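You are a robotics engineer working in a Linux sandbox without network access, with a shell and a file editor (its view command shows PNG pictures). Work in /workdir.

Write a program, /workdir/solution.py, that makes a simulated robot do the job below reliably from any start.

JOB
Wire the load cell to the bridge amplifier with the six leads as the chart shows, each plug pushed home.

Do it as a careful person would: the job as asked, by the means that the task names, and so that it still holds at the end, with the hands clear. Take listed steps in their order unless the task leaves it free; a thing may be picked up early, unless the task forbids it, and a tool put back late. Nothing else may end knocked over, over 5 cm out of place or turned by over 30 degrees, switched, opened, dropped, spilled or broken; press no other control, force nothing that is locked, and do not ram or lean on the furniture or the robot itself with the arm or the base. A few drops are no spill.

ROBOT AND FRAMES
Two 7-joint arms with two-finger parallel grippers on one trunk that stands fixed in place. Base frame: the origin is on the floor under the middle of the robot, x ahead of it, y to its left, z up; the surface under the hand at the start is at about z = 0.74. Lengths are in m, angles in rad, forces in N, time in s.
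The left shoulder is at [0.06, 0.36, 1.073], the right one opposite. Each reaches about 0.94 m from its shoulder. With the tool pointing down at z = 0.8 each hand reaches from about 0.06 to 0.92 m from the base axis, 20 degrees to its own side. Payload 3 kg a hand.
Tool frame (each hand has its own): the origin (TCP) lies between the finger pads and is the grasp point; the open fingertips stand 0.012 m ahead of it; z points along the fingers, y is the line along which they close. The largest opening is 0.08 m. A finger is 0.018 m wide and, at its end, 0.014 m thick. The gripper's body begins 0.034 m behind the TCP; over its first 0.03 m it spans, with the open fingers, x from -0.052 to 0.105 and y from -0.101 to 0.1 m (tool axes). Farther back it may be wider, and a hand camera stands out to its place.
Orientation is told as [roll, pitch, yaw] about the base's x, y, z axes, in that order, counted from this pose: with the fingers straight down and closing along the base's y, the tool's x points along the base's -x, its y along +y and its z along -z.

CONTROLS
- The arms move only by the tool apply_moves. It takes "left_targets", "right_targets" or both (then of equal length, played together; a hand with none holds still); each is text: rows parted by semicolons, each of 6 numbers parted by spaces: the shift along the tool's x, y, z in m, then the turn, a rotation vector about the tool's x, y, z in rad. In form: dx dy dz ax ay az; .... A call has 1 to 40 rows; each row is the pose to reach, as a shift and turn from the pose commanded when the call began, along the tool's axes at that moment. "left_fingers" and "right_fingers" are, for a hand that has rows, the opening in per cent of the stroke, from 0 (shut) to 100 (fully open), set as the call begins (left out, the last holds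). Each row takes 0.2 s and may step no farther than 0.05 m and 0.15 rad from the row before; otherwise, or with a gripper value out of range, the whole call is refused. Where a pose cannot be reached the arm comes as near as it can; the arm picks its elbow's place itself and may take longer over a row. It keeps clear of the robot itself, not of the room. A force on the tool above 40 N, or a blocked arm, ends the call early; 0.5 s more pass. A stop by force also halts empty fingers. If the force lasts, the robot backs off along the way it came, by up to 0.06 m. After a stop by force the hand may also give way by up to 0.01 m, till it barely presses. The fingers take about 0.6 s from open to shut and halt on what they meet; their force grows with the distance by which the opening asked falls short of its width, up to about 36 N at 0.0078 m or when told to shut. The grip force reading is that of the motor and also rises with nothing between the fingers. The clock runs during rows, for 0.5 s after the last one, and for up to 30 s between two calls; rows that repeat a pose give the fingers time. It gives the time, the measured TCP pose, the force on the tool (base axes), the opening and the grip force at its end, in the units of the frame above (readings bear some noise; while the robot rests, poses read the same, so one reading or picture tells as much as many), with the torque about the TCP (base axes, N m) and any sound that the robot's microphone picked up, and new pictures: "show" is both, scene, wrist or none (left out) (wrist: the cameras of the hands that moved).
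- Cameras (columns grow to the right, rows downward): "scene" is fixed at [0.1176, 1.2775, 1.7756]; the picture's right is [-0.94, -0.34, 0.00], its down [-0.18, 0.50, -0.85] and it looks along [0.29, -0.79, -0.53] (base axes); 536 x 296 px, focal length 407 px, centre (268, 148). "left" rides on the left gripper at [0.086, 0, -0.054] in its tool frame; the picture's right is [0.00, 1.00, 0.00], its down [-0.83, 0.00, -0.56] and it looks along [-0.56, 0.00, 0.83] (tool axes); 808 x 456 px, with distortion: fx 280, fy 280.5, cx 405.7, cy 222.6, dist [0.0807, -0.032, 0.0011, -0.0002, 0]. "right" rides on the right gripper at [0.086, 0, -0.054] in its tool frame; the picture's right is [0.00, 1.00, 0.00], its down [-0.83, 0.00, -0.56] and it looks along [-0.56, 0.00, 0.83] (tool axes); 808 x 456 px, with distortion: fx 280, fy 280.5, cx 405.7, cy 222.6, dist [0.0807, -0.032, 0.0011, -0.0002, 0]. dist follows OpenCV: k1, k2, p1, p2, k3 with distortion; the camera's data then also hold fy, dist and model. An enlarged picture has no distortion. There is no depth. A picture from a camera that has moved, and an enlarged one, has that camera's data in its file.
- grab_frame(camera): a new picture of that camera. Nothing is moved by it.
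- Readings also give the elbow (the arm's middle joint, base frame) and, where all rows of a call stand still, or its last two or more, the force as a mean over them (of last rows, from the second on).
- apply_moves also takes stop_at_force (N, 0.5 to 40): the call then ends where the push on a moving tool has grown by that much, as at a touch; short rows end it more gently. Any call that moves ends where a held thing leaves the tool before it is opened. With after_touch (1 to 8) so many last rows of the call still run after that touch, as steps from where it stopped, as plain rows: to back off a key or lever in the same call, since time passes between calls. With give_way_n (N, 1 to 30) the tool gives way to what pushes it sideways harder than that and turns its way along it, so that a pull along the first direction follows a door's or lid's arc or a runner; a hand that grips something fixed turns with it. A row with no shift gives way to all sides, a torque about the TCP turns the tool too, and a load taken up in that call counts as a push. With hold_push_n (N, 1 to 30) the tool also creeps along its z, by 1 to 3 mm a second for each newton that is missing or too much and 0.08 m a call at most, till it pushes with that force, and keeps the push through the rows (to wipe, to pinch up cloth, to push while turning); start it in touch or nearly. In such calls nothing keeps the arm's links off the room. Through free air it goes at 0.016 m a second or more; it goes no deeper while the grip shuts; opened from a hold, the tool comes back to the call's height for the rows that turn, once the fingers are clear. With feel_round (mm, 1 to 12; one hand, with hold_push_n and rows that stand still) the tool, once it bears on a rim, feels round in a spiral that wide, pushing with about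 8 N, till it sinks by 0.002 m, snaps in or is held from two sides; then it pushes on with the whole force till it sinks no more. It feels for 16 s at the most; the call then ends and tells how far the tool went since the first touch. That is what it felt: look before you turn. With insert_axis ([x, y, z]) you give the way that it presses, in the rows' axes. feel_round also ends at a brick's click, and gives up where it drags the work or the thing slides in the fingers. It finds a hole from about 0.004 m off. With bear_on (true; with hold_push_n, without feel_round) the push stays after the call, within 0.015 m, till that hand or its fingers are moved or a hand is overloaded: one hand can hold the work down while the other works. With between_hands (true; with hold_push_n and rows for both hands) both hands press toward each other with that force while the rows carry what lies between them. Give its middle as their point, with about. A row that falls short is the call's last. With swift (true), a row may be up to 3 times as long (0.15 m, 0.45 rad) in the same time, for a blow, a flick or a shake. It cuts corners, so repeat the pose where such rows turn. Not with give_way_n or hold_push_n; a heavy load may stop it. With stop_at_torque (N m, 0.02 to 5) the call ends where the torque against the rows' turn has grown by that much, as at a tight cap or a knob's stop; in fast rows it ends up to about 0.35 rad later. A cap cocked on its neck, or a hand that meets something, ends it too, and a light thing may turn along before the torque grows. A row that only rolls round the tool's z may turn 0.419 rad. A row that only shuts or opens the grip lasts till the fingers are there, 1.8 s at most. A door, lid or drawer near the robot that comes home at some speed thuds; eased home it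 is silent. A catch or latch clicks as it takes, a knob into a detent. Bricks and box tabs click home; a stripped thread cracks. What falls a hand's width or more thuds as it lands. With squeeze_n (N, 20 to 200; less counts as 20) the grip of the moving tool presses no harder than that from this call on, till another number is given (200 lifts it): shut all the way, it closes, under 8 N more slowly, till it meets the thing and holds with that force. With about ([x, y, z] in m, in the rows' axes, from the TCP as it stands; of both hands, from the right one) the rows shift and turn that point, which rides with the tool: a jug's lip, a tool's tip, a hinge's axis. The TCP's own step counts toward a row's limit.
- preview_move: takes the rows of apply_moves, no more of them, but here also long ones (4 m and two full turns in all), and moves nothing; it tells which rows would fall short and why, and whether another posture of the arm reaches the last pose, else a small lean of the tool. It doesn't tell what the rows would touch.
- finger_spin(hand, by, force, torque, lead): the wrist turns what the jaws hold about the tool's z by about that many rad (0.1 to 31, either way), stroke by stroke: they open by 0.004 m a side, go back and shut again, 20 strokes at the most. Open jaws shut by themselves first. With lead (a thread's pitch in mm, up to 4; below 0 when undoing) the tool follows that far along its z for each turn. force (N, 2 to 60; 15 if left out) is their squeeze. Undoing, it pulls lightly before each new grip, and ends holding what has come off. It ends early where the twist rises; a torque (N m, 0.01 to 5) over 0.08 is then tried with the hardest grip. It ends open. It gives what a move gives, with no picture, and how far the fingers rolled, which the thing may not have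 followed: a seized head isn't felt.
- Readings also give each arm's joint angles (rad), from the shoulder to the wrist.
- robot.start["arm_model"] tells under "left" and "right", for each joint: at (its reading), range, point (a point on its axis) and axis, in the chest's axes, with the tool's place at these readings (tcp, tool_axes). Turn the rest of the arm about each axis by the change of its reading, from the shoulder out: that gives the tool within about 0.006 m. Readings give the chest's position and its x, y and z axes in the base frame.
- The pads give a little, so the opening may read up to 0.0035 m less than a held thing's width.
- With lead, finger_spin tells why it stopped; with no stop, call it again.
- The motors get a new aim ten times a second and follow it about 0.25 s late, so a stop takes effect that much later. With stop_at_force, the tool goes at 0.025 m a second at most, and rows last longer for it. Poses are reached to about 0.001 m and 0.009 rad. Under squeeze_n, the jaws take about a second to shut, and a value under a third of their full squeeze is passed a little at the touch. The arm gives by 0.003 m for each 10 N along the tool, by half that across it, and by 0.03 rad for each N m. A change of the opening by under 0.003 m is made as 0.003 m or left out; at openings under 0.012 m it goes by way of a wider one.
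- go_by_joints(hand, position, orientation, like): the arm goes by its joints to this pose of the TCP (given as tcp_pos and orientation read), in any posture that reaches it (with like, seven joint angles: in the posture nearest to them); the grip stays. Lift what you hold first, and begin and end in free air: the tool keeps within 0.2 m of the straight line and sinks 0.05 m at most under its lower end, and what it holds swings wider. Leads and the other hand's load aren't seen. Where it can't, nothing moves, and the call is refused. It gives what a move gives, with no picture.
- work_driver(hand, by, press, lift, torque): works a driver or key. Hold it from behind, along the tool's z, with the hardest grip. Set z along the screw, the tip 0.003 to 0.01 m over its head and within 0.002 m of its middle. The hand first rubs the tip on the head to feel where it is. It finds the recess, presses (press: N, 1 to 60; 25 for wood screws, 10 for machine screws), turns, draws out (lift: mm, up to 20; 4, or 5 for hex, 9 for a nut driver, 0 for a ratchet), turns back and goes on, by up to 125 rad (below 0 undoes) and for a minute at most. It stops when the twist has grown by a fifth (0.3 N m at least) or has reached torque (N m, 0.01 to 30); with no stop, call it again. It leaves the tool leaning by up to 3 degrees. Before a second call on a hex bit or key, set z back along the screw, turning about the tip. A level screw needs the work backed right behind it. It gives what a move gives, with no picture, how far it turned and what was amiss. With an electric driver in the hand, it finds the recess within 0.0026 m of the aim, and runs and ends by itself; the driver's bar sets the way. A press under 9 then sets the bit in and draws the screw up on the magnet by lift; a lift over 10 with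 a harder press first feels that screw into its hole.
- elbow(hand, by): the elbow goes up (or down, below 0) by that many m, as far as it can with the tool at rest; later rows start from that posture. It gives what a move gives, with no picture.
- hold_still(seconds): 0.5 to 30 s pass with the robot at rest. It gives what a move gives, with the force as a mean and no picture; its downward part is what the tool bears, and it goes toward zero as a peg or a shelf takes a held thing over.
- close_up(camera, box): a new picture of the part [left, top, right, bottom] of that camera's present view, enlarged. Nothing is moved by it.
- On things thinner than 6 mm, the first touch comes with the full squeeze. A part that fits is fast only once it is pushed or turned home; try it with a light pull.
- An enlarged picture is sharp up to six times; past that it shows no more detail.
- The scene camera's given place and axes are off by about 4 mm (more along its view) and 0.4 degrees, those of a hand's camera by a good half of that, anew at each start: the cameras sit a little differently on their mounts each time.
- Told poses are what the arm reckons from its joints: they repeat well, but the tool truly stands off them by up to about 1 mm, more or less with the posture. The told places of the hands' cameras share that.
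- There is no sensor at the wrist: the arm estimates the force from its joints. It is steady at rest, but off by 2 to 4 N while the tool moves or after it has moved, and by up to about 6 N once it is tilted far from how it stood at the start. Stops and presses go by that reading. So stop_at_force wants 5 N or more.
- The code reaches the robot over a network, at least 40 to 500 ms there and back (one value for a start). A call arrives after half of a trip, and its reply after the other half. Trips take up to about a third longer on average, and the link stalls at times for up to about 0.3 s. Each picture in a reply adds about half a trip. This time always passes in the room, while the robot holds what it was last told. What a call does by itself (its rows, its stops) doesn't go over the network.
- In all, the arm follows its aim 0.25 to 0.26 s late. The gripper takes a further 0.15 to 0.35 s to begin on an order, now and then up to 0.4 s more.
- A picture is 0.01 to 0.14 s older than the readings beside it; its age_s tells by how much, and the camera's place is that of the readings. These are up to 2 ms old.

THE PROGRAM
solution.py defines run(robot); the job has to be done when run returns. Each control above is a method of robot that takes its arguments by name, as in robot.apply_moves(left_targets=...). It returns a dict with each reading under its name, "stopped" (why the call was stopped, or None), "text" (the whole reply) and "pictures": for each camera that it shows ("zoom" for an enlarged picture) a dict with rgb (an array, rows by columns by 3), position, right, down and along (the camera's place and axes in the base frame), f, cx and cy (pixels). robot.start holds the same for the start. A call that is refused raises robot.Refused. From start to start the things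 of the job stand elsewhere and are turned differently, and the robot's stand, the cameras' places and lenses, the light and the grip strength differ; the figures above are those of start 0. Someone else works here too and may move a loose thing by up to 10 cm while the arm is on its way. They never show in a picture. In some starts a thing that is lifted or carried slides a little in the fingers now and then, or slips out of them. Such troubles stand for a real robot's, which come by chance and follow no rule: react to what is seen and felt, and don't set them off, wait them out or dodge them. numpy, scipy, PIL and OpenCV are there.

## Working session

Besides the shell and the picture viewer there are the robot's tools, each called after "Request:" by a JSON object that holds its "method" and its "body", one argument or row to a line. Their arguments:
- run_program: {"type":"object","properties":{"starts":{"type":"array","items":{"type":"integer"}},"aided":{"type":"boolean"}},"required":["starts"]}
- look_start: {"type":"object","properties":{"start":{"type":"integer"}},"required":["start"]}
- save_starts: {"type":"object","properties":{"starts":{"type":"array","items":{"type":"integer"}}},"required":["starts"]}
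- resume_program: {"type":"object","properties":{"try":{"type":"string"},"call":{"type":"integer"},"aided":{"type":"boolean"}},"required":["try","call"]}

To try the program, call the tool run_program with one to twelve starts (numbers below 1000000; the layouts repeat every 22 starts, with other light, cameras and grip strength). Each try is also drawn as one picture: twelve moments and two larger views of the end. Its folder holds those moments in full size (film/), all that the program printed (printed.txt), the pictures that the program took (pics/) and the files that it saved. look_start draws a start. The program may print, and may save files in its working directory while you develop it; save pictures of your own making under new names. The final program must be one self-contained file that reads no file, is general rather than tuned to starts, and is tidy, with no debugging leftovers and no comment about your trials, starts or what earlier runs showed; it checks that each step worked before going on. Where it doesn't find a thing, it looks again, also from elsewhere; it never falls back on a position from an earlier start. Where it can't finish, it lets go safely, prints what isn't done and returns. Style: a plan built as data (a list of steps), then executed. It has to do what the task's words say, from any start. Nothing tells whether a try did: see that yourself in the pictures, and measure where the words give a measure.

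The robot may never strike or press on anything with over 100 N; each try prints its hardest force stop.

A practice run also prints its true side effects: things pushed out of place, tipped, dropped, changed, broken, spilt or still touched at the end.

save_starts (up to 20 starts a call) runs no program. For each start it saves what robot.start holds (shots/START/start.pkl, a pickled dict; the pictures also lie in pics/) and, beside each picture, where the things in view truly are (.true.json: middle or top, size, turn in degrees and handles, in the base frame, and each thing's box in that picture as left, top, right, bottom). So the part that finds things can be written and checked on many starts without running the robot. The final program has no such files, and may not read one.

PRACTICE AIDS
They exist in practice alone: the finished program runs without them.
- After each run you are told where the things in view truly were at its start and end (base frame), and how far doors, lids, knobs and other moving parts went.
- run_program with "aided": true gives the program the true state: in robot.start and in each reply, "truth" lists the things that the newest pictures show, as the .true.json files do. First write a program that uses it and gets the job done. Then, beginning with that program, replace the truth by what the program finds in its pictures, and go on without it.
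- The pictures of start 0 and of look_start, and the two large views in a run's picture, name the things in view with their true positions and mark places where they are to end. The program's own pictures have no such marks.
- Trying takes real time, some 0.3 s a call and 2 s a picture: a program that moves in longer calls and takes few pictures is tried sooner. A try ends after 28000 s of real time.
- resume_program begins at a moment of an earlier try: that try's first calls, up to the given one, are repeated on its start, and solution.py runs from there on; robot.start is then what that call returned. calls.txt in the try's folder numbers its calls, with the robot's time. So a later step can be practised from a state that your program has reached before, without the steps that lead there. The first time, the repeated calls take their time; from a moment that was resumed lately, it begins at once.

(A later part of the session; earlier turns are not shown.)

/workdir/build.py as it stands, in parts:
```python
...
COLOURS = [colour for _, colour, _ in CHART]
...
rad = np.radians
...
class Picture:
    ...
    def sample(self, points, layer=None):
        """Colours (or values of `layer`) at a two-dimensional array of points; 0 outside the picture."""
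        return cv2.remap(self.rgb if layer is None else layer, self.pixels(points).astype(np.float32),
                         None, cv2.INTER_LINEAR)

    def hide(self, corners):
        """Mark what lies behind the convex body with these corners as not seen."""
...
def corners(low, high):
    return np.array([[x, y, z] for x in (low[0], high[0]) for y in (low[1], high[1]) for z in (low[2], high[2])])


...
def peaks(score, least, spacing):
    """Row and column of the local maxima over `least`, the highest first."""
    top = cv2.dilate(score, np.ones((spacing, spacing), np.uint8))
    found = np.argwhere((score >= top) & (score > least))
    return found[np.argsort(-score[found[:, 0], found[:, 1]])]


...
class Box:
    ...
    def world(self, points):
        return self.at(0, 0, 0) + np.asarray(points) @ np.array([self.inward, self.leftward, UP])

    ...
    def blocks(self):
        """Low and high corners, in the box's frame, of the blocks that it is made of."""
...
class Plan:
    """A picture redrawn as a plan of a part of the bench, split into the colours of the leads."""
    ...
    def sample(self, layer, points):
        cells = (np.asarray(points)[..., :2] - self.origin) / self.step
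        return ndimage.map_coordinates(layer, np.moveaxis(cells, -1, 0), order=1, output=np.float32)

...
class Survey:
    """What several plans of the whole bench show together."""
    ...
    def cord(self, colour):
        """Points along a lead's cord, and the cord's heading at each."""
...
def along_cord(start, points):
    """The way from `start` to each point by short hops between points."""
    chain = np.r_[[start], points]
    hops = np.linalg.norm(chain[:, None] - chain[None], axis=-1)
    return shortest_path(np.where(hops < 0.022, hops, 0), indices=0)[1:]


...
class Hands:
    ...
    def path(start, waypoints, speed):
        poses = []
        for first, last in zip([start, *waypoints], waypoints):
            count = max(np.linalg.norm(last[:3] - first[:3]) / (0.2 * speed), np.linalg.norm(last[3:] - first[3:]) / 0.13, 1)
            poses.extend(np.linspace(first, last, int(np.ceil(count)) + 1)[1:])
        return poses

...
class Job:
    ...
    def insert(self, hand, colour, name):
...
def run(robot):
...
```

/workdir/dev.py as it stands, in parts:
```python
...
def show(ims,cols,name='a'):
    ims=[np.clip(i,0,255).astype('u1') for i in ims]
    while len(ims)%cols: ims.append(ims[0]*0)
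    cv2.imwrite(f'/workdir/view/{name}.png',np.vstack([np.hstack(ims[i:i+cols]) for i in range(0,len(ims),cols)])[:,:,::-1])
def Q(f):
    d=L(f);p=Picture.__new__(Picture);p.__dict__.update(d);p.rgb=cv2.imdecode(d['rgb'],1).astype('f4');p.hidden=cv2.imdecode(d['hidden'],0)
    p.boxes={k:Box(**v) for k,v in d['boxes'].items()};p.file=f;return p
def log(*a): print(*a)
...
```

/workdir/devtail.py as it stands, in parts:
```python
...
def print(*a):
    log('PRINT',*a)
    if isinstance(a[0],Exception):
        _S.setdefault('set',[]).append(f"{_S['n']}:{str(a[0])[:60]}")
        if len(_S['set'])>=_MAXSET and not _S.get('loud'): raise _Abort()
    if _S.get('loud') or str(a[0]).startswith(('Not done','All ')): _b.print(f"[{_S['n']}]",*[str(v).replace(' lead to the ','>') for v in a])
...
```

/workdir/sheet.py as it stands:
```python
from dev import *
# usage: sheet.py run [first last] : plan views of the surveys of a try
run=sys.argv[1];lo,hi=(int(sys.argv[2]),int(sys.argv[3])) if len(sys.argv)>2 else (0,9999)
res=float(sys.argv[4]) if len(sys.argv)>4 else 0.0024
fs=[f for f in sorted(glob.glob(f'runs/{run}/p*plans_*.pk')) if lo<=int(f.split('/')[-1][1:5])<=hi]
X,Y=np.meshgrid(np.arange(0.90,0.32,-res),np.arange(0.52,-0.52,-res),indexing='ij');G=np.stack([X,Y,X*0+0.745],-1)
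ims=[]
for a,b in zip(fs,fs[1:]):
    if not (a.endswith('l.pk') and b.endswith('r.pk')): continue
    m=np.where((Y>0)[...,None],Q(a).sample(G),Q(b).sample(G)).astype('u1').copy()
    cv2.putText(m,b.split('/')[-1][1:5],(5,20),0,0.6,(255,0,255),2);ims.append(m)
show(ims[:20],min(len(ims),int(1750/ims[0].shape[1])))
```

View /workdir/view/a.png

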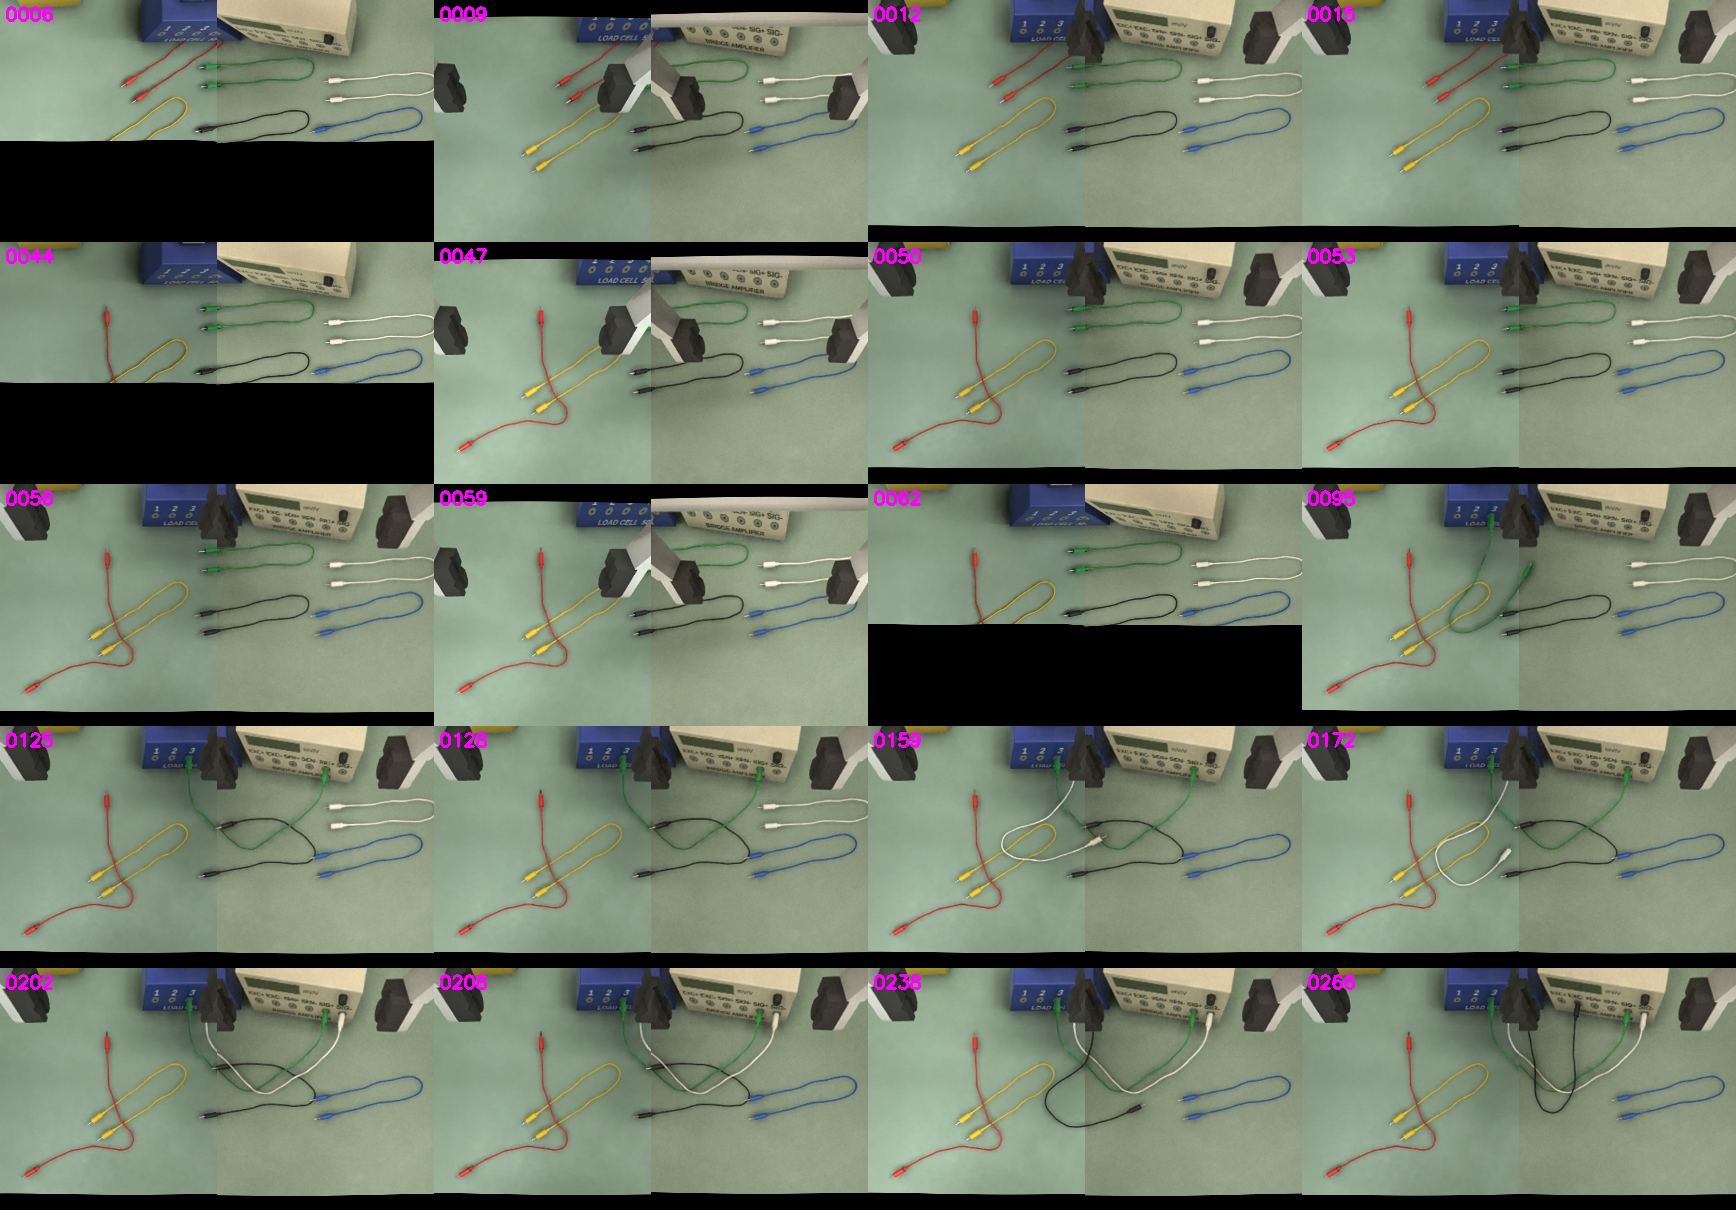

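```bash
cd /workdir && python sheet.py 060_start152 338 430 0.0013
```

```text
(no output)
```

View /workdir/view/a.png

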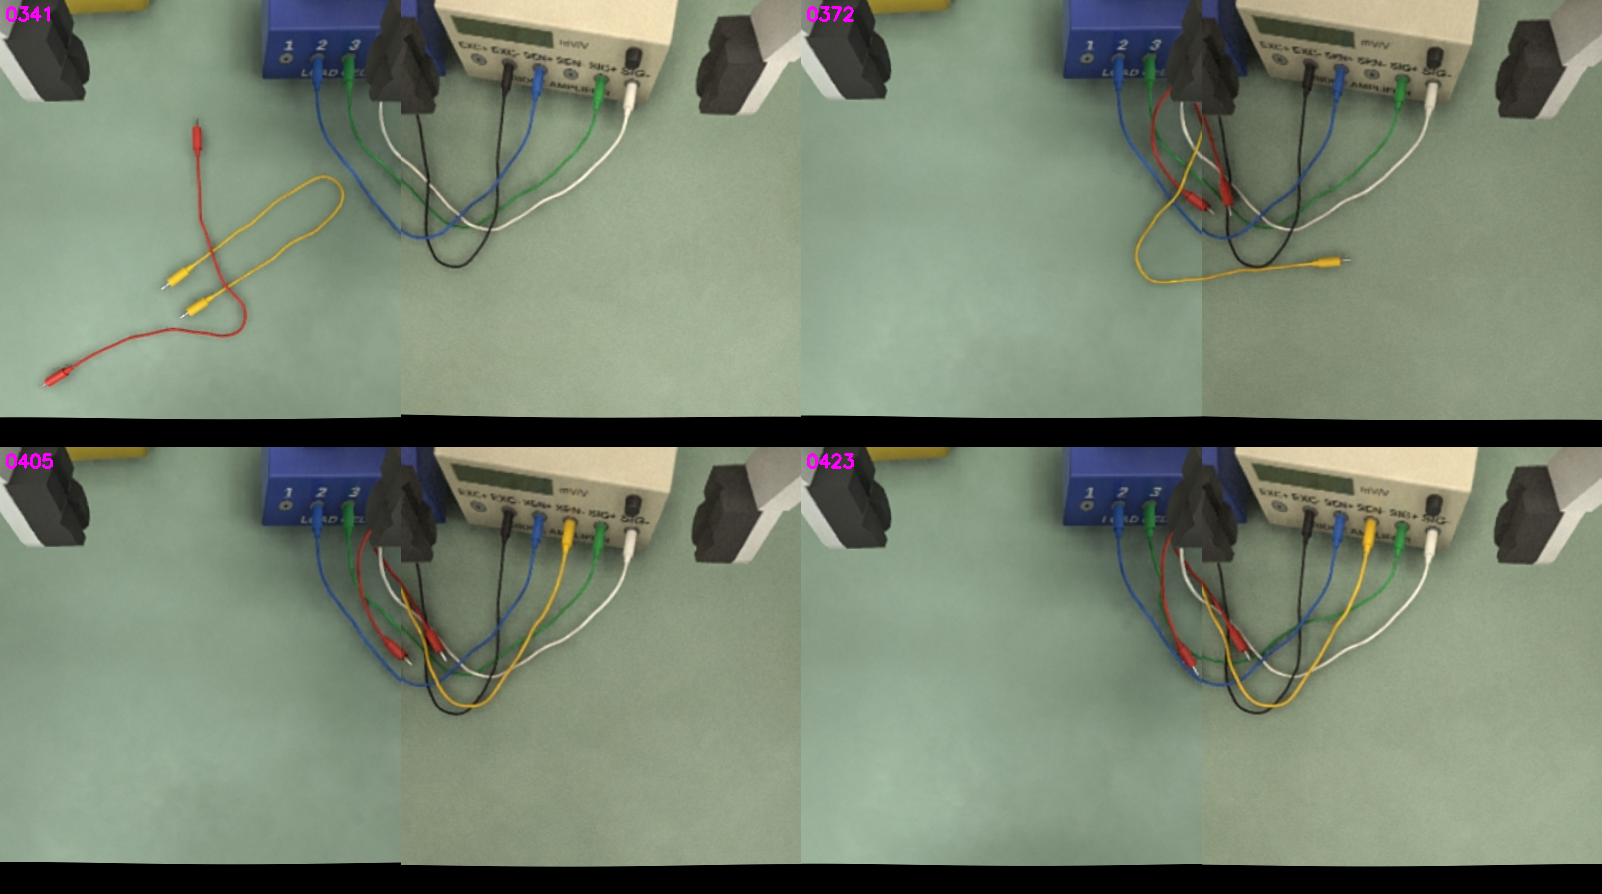

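```bash
cd /workdir && grep -v -E "^\[[0-9]+ [0-9]+s\] (lie|landing|box|untwist)|SNAP" runs/060_start153/log.txt | cut -c1-200
```

```text
[12 9s] order ['black', 'green', 'white', 'blue', 'red', 'yellow']
[15 12s] draw out [<red 0.742,0.214 97d s0.66>, <red 0.787,0.222 98d s0.65>] <left 0.742,0.214 -83d/0 cost 1.00 tail 0.00 back> [0.4477 0.469 ] [0.4489 0.3946] [0.0697 0.0219 0.006 ] 2
[30 62s] drawn True [ 0.0011  0.0013  0.0006 -0.0027 -0.002   0.001 ] [-1.4 -0.8 -1.7] [10.1  1.7 -2.4]
[50 100s] order ['black', 'green', 'white', 'blue', 'yellow', 'red']
[50 100s] push back amplifier 0.0227 0.012
[53 119s] pushed [-12.6   3.6  -0.8]
[64 139s] clear [<green 0.626,-0.028 96d s0.72>, <green 0.672,-0.026 96d s0.70>]
[64 139s] relocate <right 0.627,-0.037 76d/30 cost 0.70 tail 0.00 >
[77 169s] clear [<white 0.672,-0.311 85d s0.74>, <white 0.627,-0.309 87d s0.74>]
[77 169s] relocate <right 0.626,-0.427 91d/10 cost 2.09 tail 0.12 >
[90 210s] clear [<blue 0.551,-0.202 101d s0.76>, <blue 0.506,-0.210 98d s0.74>]
[90 210s] relocate <right 0.507,-0.219 98d/30 cost 0.00 tail 0.00 >
[109 257s] black [<black 0.605,-0.148 93d s0.79>, <black 0.644,-0.145 83d s0.79>]
[109 257s] direct cell <right 0.606,-0.157 93d/30 cost 0.00 tail 0.00 > 
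[153 363s] black [<black 0.602,-0.270 47d s0.62>]
[153 363s] direct amplifier <right 0.596,-0.277 67d/30 cost 4.87 tail 0.00 > 
[191 442s]   push 11.4:4 10.8:6 10.0:9 7.2:7 6.3:3 5.4:6 4.2:11 3.5:5 2.8:9 2.2:7 1.7:8 1.0:8 0.5:9 0.2:4 -0.7:11 -1.3:7 -2.0:8 -2.8:10 -3.1:10 -3.0:5 -3.4:9 -3.9:9 NO [ 8.9  0.3 -0.8] -0.0004
[208 481s]   push 4.5:3 3.8:9 2.9:7 1.4:7 0.7:5 -0.5:11 -1.2:5 -2.0:9 -2.7:7 -3.6:9 -4.8:5 -5.6:9 NO [9.2 0.5 1.1] -0.0003
[225 518s]   push 4.1:3 3.4:5 2.2:11 1.3:4 0.4:10 -0.4:4 -1.2:8 -1.9:10 -2.5:6 -3.8:5 -4.8:10 -5.7:5 NO [5.5 0.5 2.4] -0.0002
[244 558s]   push 3.5:-3 4.3:4 3.6:9 3.0:6 1.7:9 1.2:8 0.7:9 -0.7:6 -2.5:8 -2.9:8 -3.4:8 -3.7:8 -4.8:8 -5.3:10 NO [10.1 -1.   3.7] -0.001
[246 561s] trouble the black plug did not go home
[246 561s] PRINT the black plug did not go home
[252 575s] inspect 2 1 1 0
[273 609s] green [<green 0.562,-0.120 159d s0.75>, <green 0.708,-0.180 -151d s0.71>]
[273 609s] direct cell <right 0.571,-0.123 159d/30 cost 0.16 tail 0.00 > 
[305 688s] green [<green 0.663,-0.177 79d s0.73>]
[305 688s] relocate <right 0.605,-0.188 -13d/10 cost 3.53 tail 0.06 >
[311 709s]    ! stopped in row 9 (right hand): the force on the tool changed by as much as was asked; the commanded pose now lies on the row's line, as far along as the tool got []
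[315 717s] PRINT the green lead did not come up freely
[319 724s] inspect 3 3 3 0
[322 727s] green [<green 0.656,-0.173 88d s0.71>]
[322 727s] relocate <right 0.627,-0.194 -10d/10 cost 4.04 tail 0.04 >
[328 738s] PRINT the fingers did not close on the green lead alone
[332 745s] inspect 3 3 3 0
[335 748s] green [<green 0.656,-0.162 83d s0.70>]
[335 748s] relocate <left 0.569,-0.157 -92d/10 cost 2.17 tail 0.13 >
[348 779s] green [<green 0.583,-0.057 33d s0.76>]
[348 779s] relocate <left 0.557,-0.007 -90d/10 cost 4.37 tail 0.07 >
[350 785s] PRINT the green lead is not where it was seen
[354 792s] inspect 3 3 3 0
[357 795s] green [<green 0.584,-0.058 33d s0.76>]
[357 795s] relocate <right 0.598,-0.016 19d/10 cost 4.47 tail 0.09 back>
[363 809s]    ! stopped in row 3 (right hand): the force on the tool changed by as much as was asked; the commanded pose now lies on the row's line, as far along as the tool got []
[367 815s] PRINT the green lead did not come up freely
[373 820s] white [<white 0.492,-0.138 43d s0.79>, <white 0.652,-0.227 24d s0.72>]
[373 820s] direct amplifier <right 0.644,-0.231 24d/30 cost 0.00 tail 0.00 > 
[410 905s] white [<white 0.629,-0.263 24d s0.72>]
[410 905s] direct cell <right 0.621,-0.267 24d/30 cost 0.00 tail 0.00 > 
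[447 972s] blue [<blue 0.477,-0.059 18d s0.71>, <blue 0.548,-0.171 3d s0.59>]
[447 972s] direct cell <left 0.468,-0.062 18d/30 cost 0.00 tail 0.00 > 
[477 1041s] blue [<blue 0.493,-0.112 -62d s0.75>]
[477 1041s] direct amplifier <right 0.489,-0.105 -62d/30 cost 0.56 tail 0.00 > 
[520 1122s] yellow [<yellow 0.547,0.244 62d s0.72>, <yellow 0.506,0.262 64d s0.66>]
[520 1122s] direct amplifier <right 0.543,0.236 62d/30 cost 0.94 tail 0.00 > 
[527 1163s]    ! None ['heard: thud']
[557 1215s] yellow [<yellow 0.468,-0.129 71d s0.60>]
[557 1215s] direct cell <right 0.465,-0.137 71d/30 cost 0.00 tail 0.00 > 
[600 1301s] red [<red 0.520,-0.196 13d s0.76>, <red 0.468,-0.207 42d s0.69>]
[600 1301s] relocate <left 0.468,-0.207 -138d/25 cost 1.91 tail 0.00 back>
[613 1336s] red [<red 0.442,-0.121 2d s0.74>, <red 0.488,-0.141 -22d s0.72>]
[613 1336s] direct amplifier <right 0.480,-0.138 -22d/30 cost 0.00 tail 0.00 > 
[647 1423s] red [<red 0.521,0.056 93d s0.74>]
[647 1423s] direct cell <right 0.522,0.047 93d/30 cost 0.00 tail 0.00 > 
[680 1490s] inspect 11 11 11 0
[683 1493s] green [<green 0.582,-0.063 37d s0.73>]
[683 1493s] direct amplifier <right 0.575,-0.068 37d/30 cost 7.31 tail 0.00 > 
[690 1511s]    ! stopped in row 10 (right hand): the held thing left the tool; the commanded pose is now the measured one []
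[690 1511s] trouble a move was stopped: stopped in row 10 (right hand): the held thing left the tool; the commanded pose is now the measured one
[690 1511s] PRINT a move was stopped: stopped in row 10 (right hand): the held thing left the tool; the commanded pose is now the measured one
[694 1518s] inspect 11 11 11 0
[697 1520s] green [<green 0.561,-0.155 -137d s0.65>]
[697 1520s] relocate <left 0.586,-0.090 -90d/10 cost 4.37 tail 0.07 >
[703 1537s]    ! stopped in row 3 (left hand): the force on the tool changed by as much as was asked; the commanded pose now lies on the row's line, as far along as the tool got []
[707 1542s] PRINT the green lead did not come up freely
[707 1542s] real 5134.9244 cpu 53.0446
```

```bash
cd /workdir && python sheet.py 060_start153 62 375
```

```text
(no output)
```

View /workdir/view/a.png

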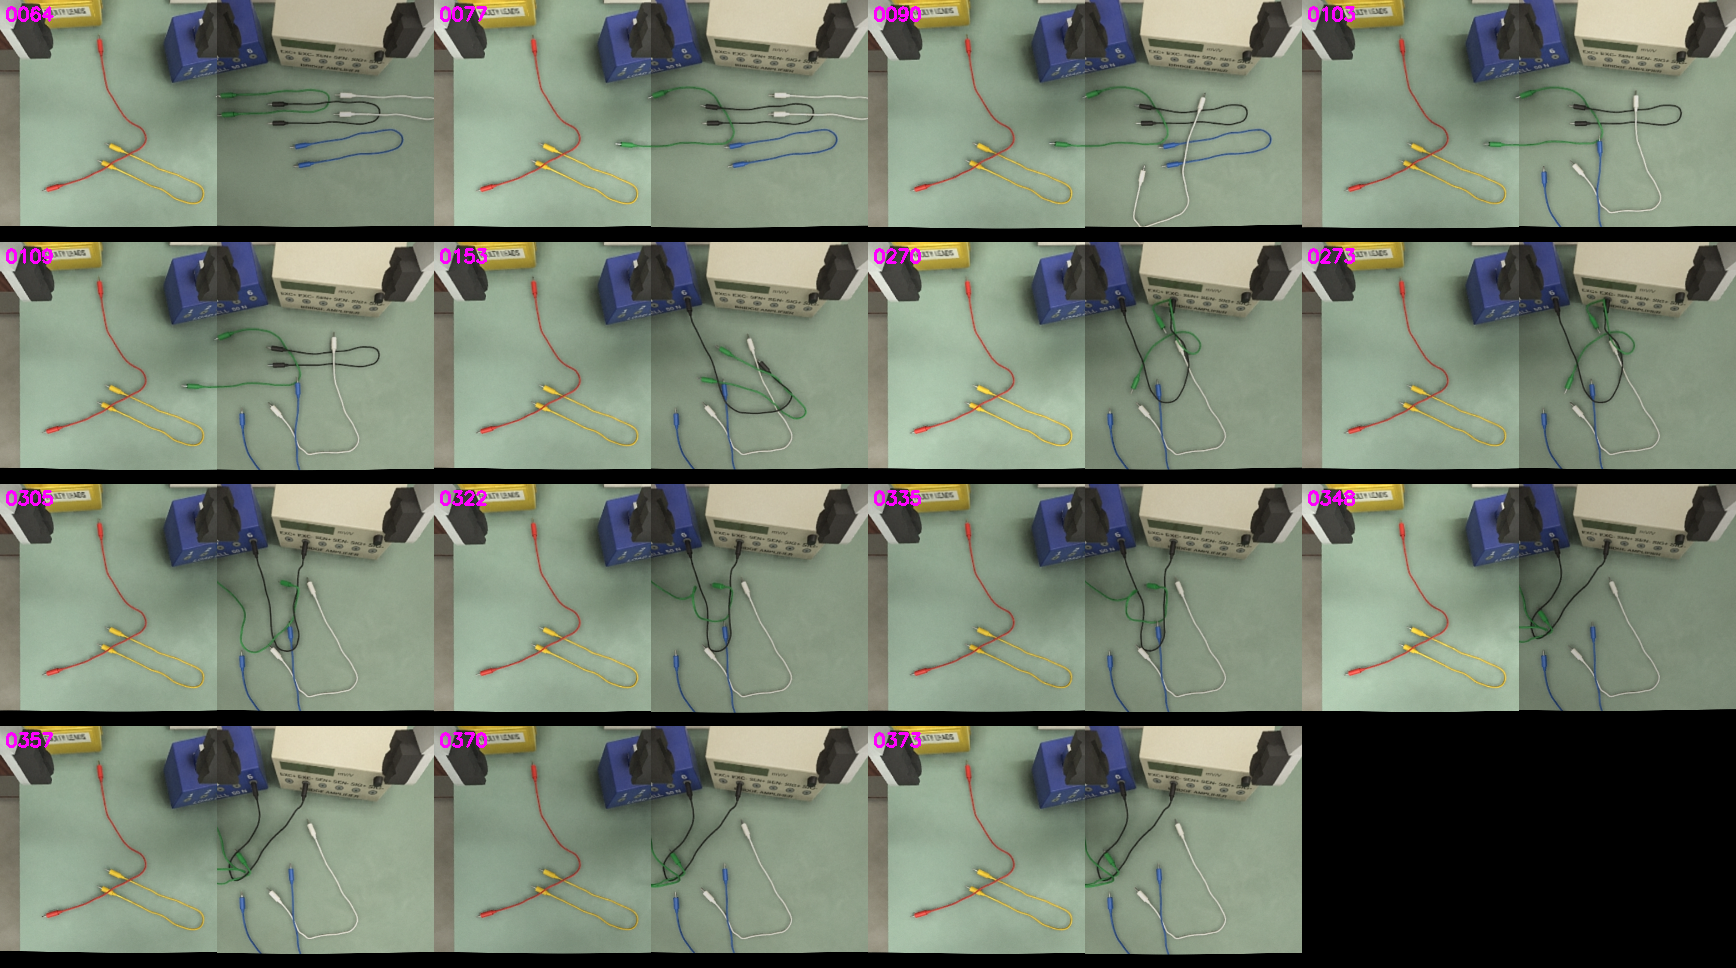

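```bash
cd /workdir && cat > cross.py <<'E'
import sys,re
from dev import *
from multiprocessing import Pool
from scipy.spatial import cKDTree
def survey(run,lo,hi):
    fs=[f for f in sorted(glob.glob(f'{run}/p*plans_*.pk')) if lo<=int(f.split('/')[-1][1:5])<=hi]
    ps=[Q(f) for f in fs]
    for p in ps:
        for box in p.boxes.values():
            for low, high in box.blocks(): p.hide(box.world(corners(low - 0.001, high + 0.001)))
    return Survey([Plan(p,(0.62,0.0),(0.36,0.72),0.0015) for p in ps]),ps
def one(run):
    out=[]
    ns=sorted(int(f.split('/')[-1][1:5]) for f in glob.glob(f'{run}/p*plans_r.pk'))
    for l in open(run+'/log.txt'):
        m=re.match(r'\[(\d+) \d+s\] (\w+) \[<\w+ .*>\]',l)
        if m and m[2] in COLOURS: colour=m[2];two=l.count('<')==2
        m=re.match(r'\[(\d+) \d+s\] direct \w+ <\w+ ([-.\d]+),([-.\d]+)',l)
        if not m: continue
        n=int(m[1]);at=np.array([float(m[2]),float(m[3]),0.746]);nxt=[k for k in ns if k>n]
        if not nxt: continue
        sv,ps=survey(run,n-7,n);pts,_=sv.cord(colour);tails=along_cord(at,pts);sv2=None
        for c in COLOURS:
            if c==colour: continue
            o,_=sv.cord(c)
            if len(o)<10: continue
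            d,_=cKDTree(o).query(pts);hit=(d<0.008)&np.isfinite(tails)
            if not hit.any(): continue
            sv2=sv2 or survey(run,nxt[0]-1,nxt[0])[0];o2,_=sv2.cord(c)
            moved=np.percentile(cKDTree(o2).query(o)[0],75) if len(o2) else 1
            out.append(dict(run=run[5:],n=n,colour=colour,two=two,other=c,seated=sum(k==c for k,_ in ps[0].seated),tails=np.sort(tails[hit]),at=pts[hit][np.argsort(tails[hit])],moved=moved))
    return out
if __name__=='__main__':
    with Pool(2) as P_: R=sum(P_.map(one,sorted(sum([glob.glob(f'runs/{r}_start*') for r in sys.argv[1:]],[]))),[])
    pickle.dump(R,open('sv/cross.pkl','wb'))
    for r in sorted(R,key=lambda r:r['tails'][0]):
        if not r['seated']: print(r['run'],r['n'],r['colour'],'hoist' if r['two'] else 'second',r['other'],f"tail {r['tails'][0]:.2f}..{r['tails'][-1]:.2f} moved {r['moved']:.2f}",'<<<<'*int(r['moved']>0.06))
E
time python cross.py 051 054 060
```

```text
060_start153 153 black second green tail 0.00..0.01 moved 0.13 <<<<
051_start36 166 black hoist yellow tail 0.00..0.02 moved 0.01 
054_start130 336 yellow hoist red tail 0.01..0.44 moved 0.00 
054_start120 92 green second black tail 0.01..0.01 moved 0.00 
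060_start153 153 black second white tail 0.02..0.02 moved 0.01 
054_start123 370 yellow hoist red tail 0.02..0.51 moved 0.33 <<<<
051_start23 119 black hoist white tail 0.02..0.02 moved 0.00 
060_start142 194 white hoist blue tail 0.02..0.17 moved 0.00 
060_start142 162 black second white tail 0.02..0.02 moved 0.00 
054_start112 115 blue second white tail 0.02..0.02 moved 0.00 
060_start147 186 black second white tail 0.02..0.02 moved 0.05 
054_start130 69 green hoist white tail 0.02..0.02 moved 0.00 
060_start153 520 yellow hoist red tail 0.02..0.49 moved 0.54 <<<<
054_start116 170 black hoist white tail 0.02..0.02 moved 0.00 
060_start132 71 black hoist white tail 0.02..0.02 moved 0.00 
060_start149 46 green hoist white tail 0.02..0.02 moved 0.01 
051_start23 155 black second white tail 0.02..0.02 moved 0.00 
054_start131 422 yellow hoist red tail 0.03..0.50 moved 0.25 <<<<
051_start39 322 yellow hoist green tail 0.03..0.45 moved 0.01 
060_start152 341 yellow hoist red tail 0.03..0.44 moved 0.37 <<<<
060_start142 132 black hoist white tail 0.04..0.04 moved 0.00 
051_start27 151 white second black tail 0.04..0.07 moved 0.08 <<<<
054_start131 153 black second blue tail 0.04..0.20 moved 0.00 
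060_start142 226 white second blue tail 0.04..0.14 moved 0.00 
054_start127 274 yellow hoist green tail 0.04..0.41 moved 0.01 
054_start112 324 red second yellow tail 0.04..0.25 moved 0.00 
054_start131 124 black hoist green tail 0.05..0.48 moved 0.03 
054_start127 385 red second green tail 0.05..0.07 moved 0.00 
054_start131 153 black second green tail 0.05..0.42 moved 0.00 
060_start141 325 red second yellow tail 0.05..0.31 moved 0.00 
051_start39 144 blue second white tail 0.06..0.06 moved 0.00 
060_start153 557 yellow second red tail 0.06..0.10 moved 0.01 
060_start142 96 green second black tail 0.06..0.07 moved 0.00 
051_start25 196 black second green tail 0.06..0.31 moved 0.00 
051_start39 427 red second green tail 0.06..0.06 moved 0.00 
060_start147 474 red second green tail 0.07..0.07 moved 0.00 
054_start116 66 green second blue tail 0.07..0.33 moved 0.01 
054_start125 432 red second green tail 0.07..0.07 moved 0.00 
051_start29 353 red second yellow tail 0.07..0.17 moved 0.00 
054_start119 100 white hoist black tail 0.07..0.41 moved 0.00 
051_start29 115 white hoist blue tail 0.07..0.13 moved 0.09 <<<<
054_start116 134 blue second black tail 0.08..0.24 moved 0.00 
060_start142 334 red hoist yellow tail 0.08..0.16 moved 0.10 <<<<
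051_start27 369 yellow second green tail 0.08..0.10 moved 0.00 
054_start120 335 red hoist yellow tail 0.08..0.35 moved 0.11 <<<<
054_start127 93 blue second green tail 0.09..0.24 moved 0.00 
051_start30 51 green second black tail 0.09..0.14 moved 0.02 
060_start149 151 blue second black tail 0.09..0.09 moved 0.00 
051_start29 84 green second white tail 0.09..0.09 moved 0.00 
060_start144 322 red hoist yellow tail 0.09..0.19 moved 0.00 
054_start131 456 yellow second red tail 0.09..0.10 moved 0.10 <<<<
051_start41 102 green second black tail 0.09..0.42 moved 0.00 
054_start125 134 black second yellow tail 0.09..0.17 moved 0.00 
054_start131 313 white second blue tail 0.09..0.35 moved 0.00 
051_start39 286 black second yellow tail 0.09..0.23 moved 0.00 
060_start137 298 blue second green tail 0.10..0.10 moved 0.00 
051_start36 68 green second black tail 0.10..0.10 moved 0.03 
054_start120 368 red second yellow tail 0.10..0.19 moved 0.02 
060_start135 208 black second green tail 0.10..0.11 moved 0.00 
054_start110 246 white second blue tail 0.10..0.23 moved 0.00 
051_start26 82 white hoist blue tail 0.10..0.11 moved 0.12 <<<<
051_start25 267 blue second green tail 0.10..0.24 moved 0.00 
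051_start25 128 white second black tail 0.10..0.19 moved 0.04 
054_start130 132 white hoist blue tail 0.10..0.16 moved 0.00 
054_start112 50 green second black tail 0.10..0.11 moved 0.02 
054_start113 233 black second green tail 0.10..0.10 moved 0.00 
051_start30 51 green second white tail 0.11..0.11 moved 0.00 
051_start36 325 red second yellow tail 0.11..0.13 moved 0.00 
051_start29 84 green second black tail 0.11..0.16 moved 0.03 
054_start130 98 green second white tail 0.11..0.11 moved 0.00 
054_start130 98 green second black tail 0.11..0.11 moved 0.05 
060_start152 95 green second white tail 0.11..0.11 moved 0.00 
060_start152 95 green second black tail 0.11..0.11 moved 0.05 
054_start112 115 blue second black tail 0.11..0.18 moved 0.00 
060_start141 84 white hoist black tail 0.11..0.39 moved 0.00 
054_start127 240 black second green tail 0.11..0.43 moved 0.00 
054_start113 304 blue second green tail 0.11..0.22 moved 0.00 
060_start147 186 black second red tail 0.11..0.29 moved 0.00 
060_start142 67 green hoist black tail 0.11..0.35 moved 0.00 
060_start132 238 white second blue tail 0.12..0.24 moved 0.00 
051_start41 216 white hoist blue tail 0.12..0.19 moved 0.00 
060_start151 259 white second blue tail 0.12..0.24 moved 0.00 
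060_start153 109 black hoist white tail 0.12..0.37 moved 0.01 
051_start40 18 green hoist black tail 0.12..0.50 moved 0.00 
051_start41 250 white second blue tail 0.12..0.24 moved 0.00 
051_start29 216 black second red tail 0.12..0.29 moved 0.00 
054_start127 63 blue hoist white tail 0.12..0.20 moved 0.04 
054_start123 170 white second black tail 0.12..0.13 moved 0.00 
060_start147 186 black second green tail 0.13..0.33 moved 0.00 
051_start26 48 green second black tail 0.13..0.15 moved 0.00 
060_start147 364 yellow hoist green tail 0.13..0.49 moved 0.02 
051_start33 50 green hoist black tail 0.13..0.31 moved 0.01 
060_start149 229 black second yellow tail 0.13..0.23 moved 0.00 
051_start29 216 black second yellow tail 0.14..0.19 moved 0.00 
051_start30 332 red second yellow tail 0.14..0.19 moved 0.00 
054_start125 321 yellow hoist red tail 0.14..0.33 moved 0.01 
051_start39 144 blue second black tail 0.14..0.21 moved 0.00 
054_start119 346 red second green tail 0.14..0.15 moved 0.00 
060_start147 364 yellow hoist red tail 0.15..0.32 moved 0.01 
054_start110 102 black second green tail 0.15..0.15 moved 0.00 
054_start125 134 black second red tail 0.15..0.31 moved 0.00 
060_start135 144 white second black tail 0.15..0.17 moved 0.04 
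060_start153 477 blue second yellow tail 0.15..0.16 moved 0.00 
051_start39 109 blue hoist white tail 0.15..0.15 moved 0.04 
060_start153 273 green hoist white tail 0.15..0.17 moved 0.00 
054_start125 321 yellow hoist green tail 0.16..0.45 moved 0.01 
060_start137 222 black second green tail 0.16..0.33 moved 0.00 
054_start131 153 black second white tail 0.16..0.20 moved 0.00 
060_start143 56 green hoist black tail 0.16..0.38 moved 0.00 
051_start39 286 black second green tail 0.16..0.44 moved 0.00 
054_start127 240 black second yellow tail 0.16..0.19 moved 0.00 
051_start26 211 black second red tail 0.17..0.22 moved 0.00 
060_start151 222 white hoist blue tail 0.17..0.25 moved 0.00 
054_start127 93 blue second black tail 0.17..0.24 moved 0.00 
060_start151 179 black second yellow tail 0.17..0.31 moved 0.01 
054_start131 220 green second yellow tail 0.17..0.24 moved 0.00 
060_start142 371 red second yellow tail 0.17..0.18 moved 0.05 
060_start143 160 black second blue tail 0.18..0.24 moved 0.00 
051_start33 363 yellow second red tail 0.18..0.21 moved 0.00 
054_start120 165 black second yellow tail 0.18..0.22 moved 0.00 
054_start112 181 black second yellow tail 0.18..0.25 moved 0.00 
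054_start131 188 green hoist blue tail 0.18..0.29 moved 0.00 
054_start119 135 white second green tail 0.18..0.18 moved 0.00 
060_start152 172 white second yellow tail 0.18..0.36 moved 0.00 
054_start131 253 white hoist blue tail 0.19..0.20 moved 0.02 
060_start143 122 black hoist blue tail 0.19..0.25 moved 0.00 
051_start36 132 white second blue tail 0.20..0.26 moved 0.00 
051_start36 68 green second red tail 0.20..0.23 moved 0.00 
051_start29 322 red hoist yellow tail 0.20..0.22 moved 0.00 
060_start151 147 black hoist white tail 0.20..0.20 moved 0.02 
051_start39 354 yellow second green tail 0.21..0.24 moved 0.00 
051_start29 84 green second red tail 0.21..0.39 moved 0.00 
060_start143 393 yellow second red tail 0.21..0.22 moved 0.00 
054_start127 307 yellow second green tail 0.21..0.23 moved 0.00 
054_start127 171 white second black tail 0.21..0.28 moved 0.00 
051_start25 160 black hoist blue tail 0.21..0.29 moved 0.10 <<<<
060_start141 393 yellow second green tail 0.21..0.35 moved 0.00 
060_start135 382 yellow second green tail 0.21..0.21 moved 0.00 
060_start135 312 blue second green tail 0.21..0.23 moved 0.00 
054_start113 197 black hoist blue tail 0.22..0.22 moved 0.11 <<<<
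051_start40 180 black second blue tail 0.22..0.22 moved 0.00 
060_start143 86 green second black tail 0.22..0.24 moved 0.00 
060_start151 99 green second yellow tail 0.22..0.39 moved 0.00 
051_start33 233 white second red tail 0.22..0.24 moved 0.00 
060_start137 351 yellow hoist green tail 0.22..0.26 moved 0.02 
051_start26 132 white second red tail 0.22..0.28 moved 0.00 
054_start120 165 black second red tail 0.22..0.24 moved 0.00 
051_start41 183 black second yellow tail 0.22..0.32 moved 0.00 
060_start149 194 black hoist white tail 0.23..0.23 moved 0.01 
060_start135 175 black hoist blue tail 0.23..0.29 moved 0.10 <<<<
051_start27 335 yellow hoist green tail 0.23..0.26 moved 0.02 
060_start143 250 white second red tail 0.23..0.23 moved 0.00 
060_start135 144 white second green tail 0.23..0.34 moved 0.00 
051_start41 333 blue second yellow tail 0.23..0.35 moved 0.00 
051_start27 369 yellow second red tail 0.23..0.23 moved 0.00 
051_start40 110 white second blue tail 0.23..0.31 moved 0.00 
054_start130 98 green second yellow tail 0.24..0.37 moved 0.00 
060_start151 341 blue second yellow tail 0.24..0.38 moved 0.00 
060_start141 115 white second green tail 0.24..0.47 moved 0.00 
060_start137 222 black second yellow tail 0.24..0.33 moved 0.00 
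054_start127 93 blue second yellow tail 0.24..0.27 moved 0.00 
054_start113 160 white second green tail 0.24..0.34 moved 0.00 
060_start135 470 green second red tail 0.24..0.24 moved 0.00 
051_start33 119 black hoist blue tail 0.24..0.28 moved 0.00 
051_start40 50 green second blue tail 0.25..0.31 moved 0.00 
060_start132 168 green second yellow tail 0.25..0.41 moved 0.00 
060_start152 95 green second yellow tail 0.25..0.36 moved 0.00 
060_start137 149 white second green tail 0.25..0.28 moved 0.00 
054_start122 449 red hoist yellow tail 0.25..0.33 moved 0.00 
060_start152 208 black hoist blue tail 0.25..0.25 moved 0.00 
054_start120 92 green second yellow tail 0.25..0.38 moved 0.00 
051_start29 84 green second yellow tail 0.26..0.36 moved 0.00 
051_start33 333 yellow hoist red tail 0.26..0.29 moved 0.01 
051_start33 81 green second red tail 0.26..0.26 moved 0.00 
051_start23 82 green second yellow tail 0.26..0.37 moved 0.00 
060_start143 360 yellow hoist red tail 0.26..0.30 moved 0.01 
054_start119 346 red second yellow tail 0.26..0.32 moved 0.00 
051_start25 128 white second green tail 0.26..0.27 moved 0.00 
051_start27 151 white second green tail 0.26..0.39 moved 0.00 
051_start23 119 black hoist blue tail 0.27..0.29 moved 0.08 <<<<
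051_start41 102 green second white tail 0.27..0.31 moved 0.00 
054_start130 162 white second blue tail 0.27..0.33 moved 0.00 
060_start149 121 blue hoist black tail 0.27..0.32 moved 0.00 
054_start122 401 black second yellow tail 0.27..0.29 moved 0.00 
054_start122 202 green second yellow tail 0.28..0.40 moved 0.00 
051_start36 68 green second yellow tail 0.29..0.29 moved 0.00 
054_start127 171 white second green tail 0.29..0.29 moved 0.00 
060_start144 60 green second yellow tail 0.29..0.32 moved 0.00 
051_start33 50 green hoist white tail 0.29..0.30 moved 0.00 
054_start110 174 green second yellow tail 0.30..0.38 moved 0.00 
051_start26 48 green second blue tail 0.30..0.31 moved 0.00 
060_start137 298 blue second yellow tail 0.32..0.41 moved 0.00 
054_start120 92 green second red tail 0.32..0.32 moved 0.00 
054_start125 134 black second green tail 0.32..0.33 moved 0.00 
054_start112 50 green second yellow tail 0.32..0.34 moved 0.00 
054_start120 232 white second red tail 0.33..0.37 moved 0.00 
054_start119 425 yellow second green tail 0.33..0.35 moved 0.00 
060_start142 96 green second red tail 0.33..0.39 moved 0.00 
060_start149 46 green hoist blue tail 0.34..0.34 moved 0.01 
060_start142 96 green second yellow tail 0.34..0.35 moved 0.00 
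051_start29 152 white second yellow tail 0.34..0.35 moved 0.00 
060_start147 444 red hoist green tail 0.35..0.40 moved 0.00 
054_start120 200 white hoist blue tail 0.36..0.41 moved 0.00 
051_start40 81 white hoist blue tail 0.36..0.36 moved 0.00 
060_start152 372 yellow second red tail 0.36..0.37 moved 0.01 
051_start26 18 green hoist black tail 0.37..0.49 moved 0.00 
051_start23 332 yellow hoist red tail 0.37..0.38 moved 0.01 
054_start123 405 yellow second red tail 0.38..0.41 moved 0.01 
054_start123 137 white hoist blue tail 0.39..0.39 moved 0.00 
060_start153 373 white hoist blue tail 0.40..0.41 moved 0.01 
060_start144 60 green second red tail 0.40..0.42 moved 0.00 
060_start135 348 yellow hoist red tail 0.41..0.43 moved 0.04 
051_start25 306 yellow hoist red tail 0.41..0.43 moved 0.04 
054_start123 336 blue second yellow tail 0.43..0.46 moved 0.00 
060_start153 109 black hoist green tail 0.46..0.48 moved 0.13 <<<<
051_start27 335 yellow hoist red tail 0.46..0.47 moved 0.00 
060_start132 352 yellow hoist red tail 0.48..0.49 moved 0.04 
060_start137 351 yellow hoist red tail 0.48..0.51 moved 0.01 
051_start40 18 green hoist white tail 0.51..0.51 moved 0.01 
054_start125 102 black hoist white tail 0.51..0.51 moved 0.00 
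real	3m9.046s
user	5m10.752s
sys	0m9.738s
```

```bash
cd /workdir && cat > /tmp/top.py <<'E'
import sys;sys.path.insert(0,'/workdir')
from cross import *
R=[r for r in pickle.load(open('sv/cross.pkl','rb')) if r['two'] and not r['seated']]
def crossings(sv,a,b):
    (pa,ya),(pb,yb)=sv.cord(a),sv.cord(b)
    A,B=(cv2.GaussianBlur(sv.shares[c],(0,0),0.004/sv.step) for c in (a,b))
    out=[]
    for row,col in peaks(A*B,0.004,13):
        x=sv.grid[row,col];g=[]
        for c in (a,b):
            ang=np.arange(0,np.pi,rad(7.5))[:,None,None,None];off=np.linspace(-0.005,0.005,11)[None,:,None,None];run=np.linspace(-0.012,0.012,25)[None,None,:,None]
            d=np.concatenate([np.cos(ang),np.sin(ang)],-1);n=d[...,::-1]*[-1,1]
            v=sv.sample(sv.shares[c],x[:2]+off*n+run*d).reshape(-1,25)
            ends=np.minimum(v[:,:6].mean(1),v[:,-6:].mean(1));k=ends.argmax()
            g.append((ends[k],v.min(1).max()/(ends[k]+1e-3)))
        out.append((x,g))
    return out
def f(r):
    sv,ps=survey('runs/'+r['run'],r['n']-7,r['n']);o=[]
    for x,g in crossings(sv,r['colour'],r['other']):
        if min(g[0][0],g[1][0])<0.2: continue
        X,Y=np.meshgrid(x[0]+np.arange(0.025,-0.025,-0.00035),x[1]+np.arange(0.025,-0.025,-0.00035),indexing='ij');G=np.stack([X,Y,X*0+0.746],-1)
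        im=ps[int(x[1]<0)].sample(G).copy()
        top=r['colour'] if g[0][1]>g[1][1] else r['other']
        cv2.putText(im,f"{top}",(2,12),0,0.45,(255,0,255),1);cv2.putText(im,f"{g[0][1]:.2f} {g[1][1]:.2f}",(2,138),0,0.45,(255,0,255),1);o.append(im)
    return o
with Pool(2) as P_: ims=sum(P_.map(f,R),[])
print(len(ims));show(ims[:72],12)
E
time python /tmp/top.py
```

```text
144
real	0m26.533s
user	0m47.844s
sys	0m3.839s
```

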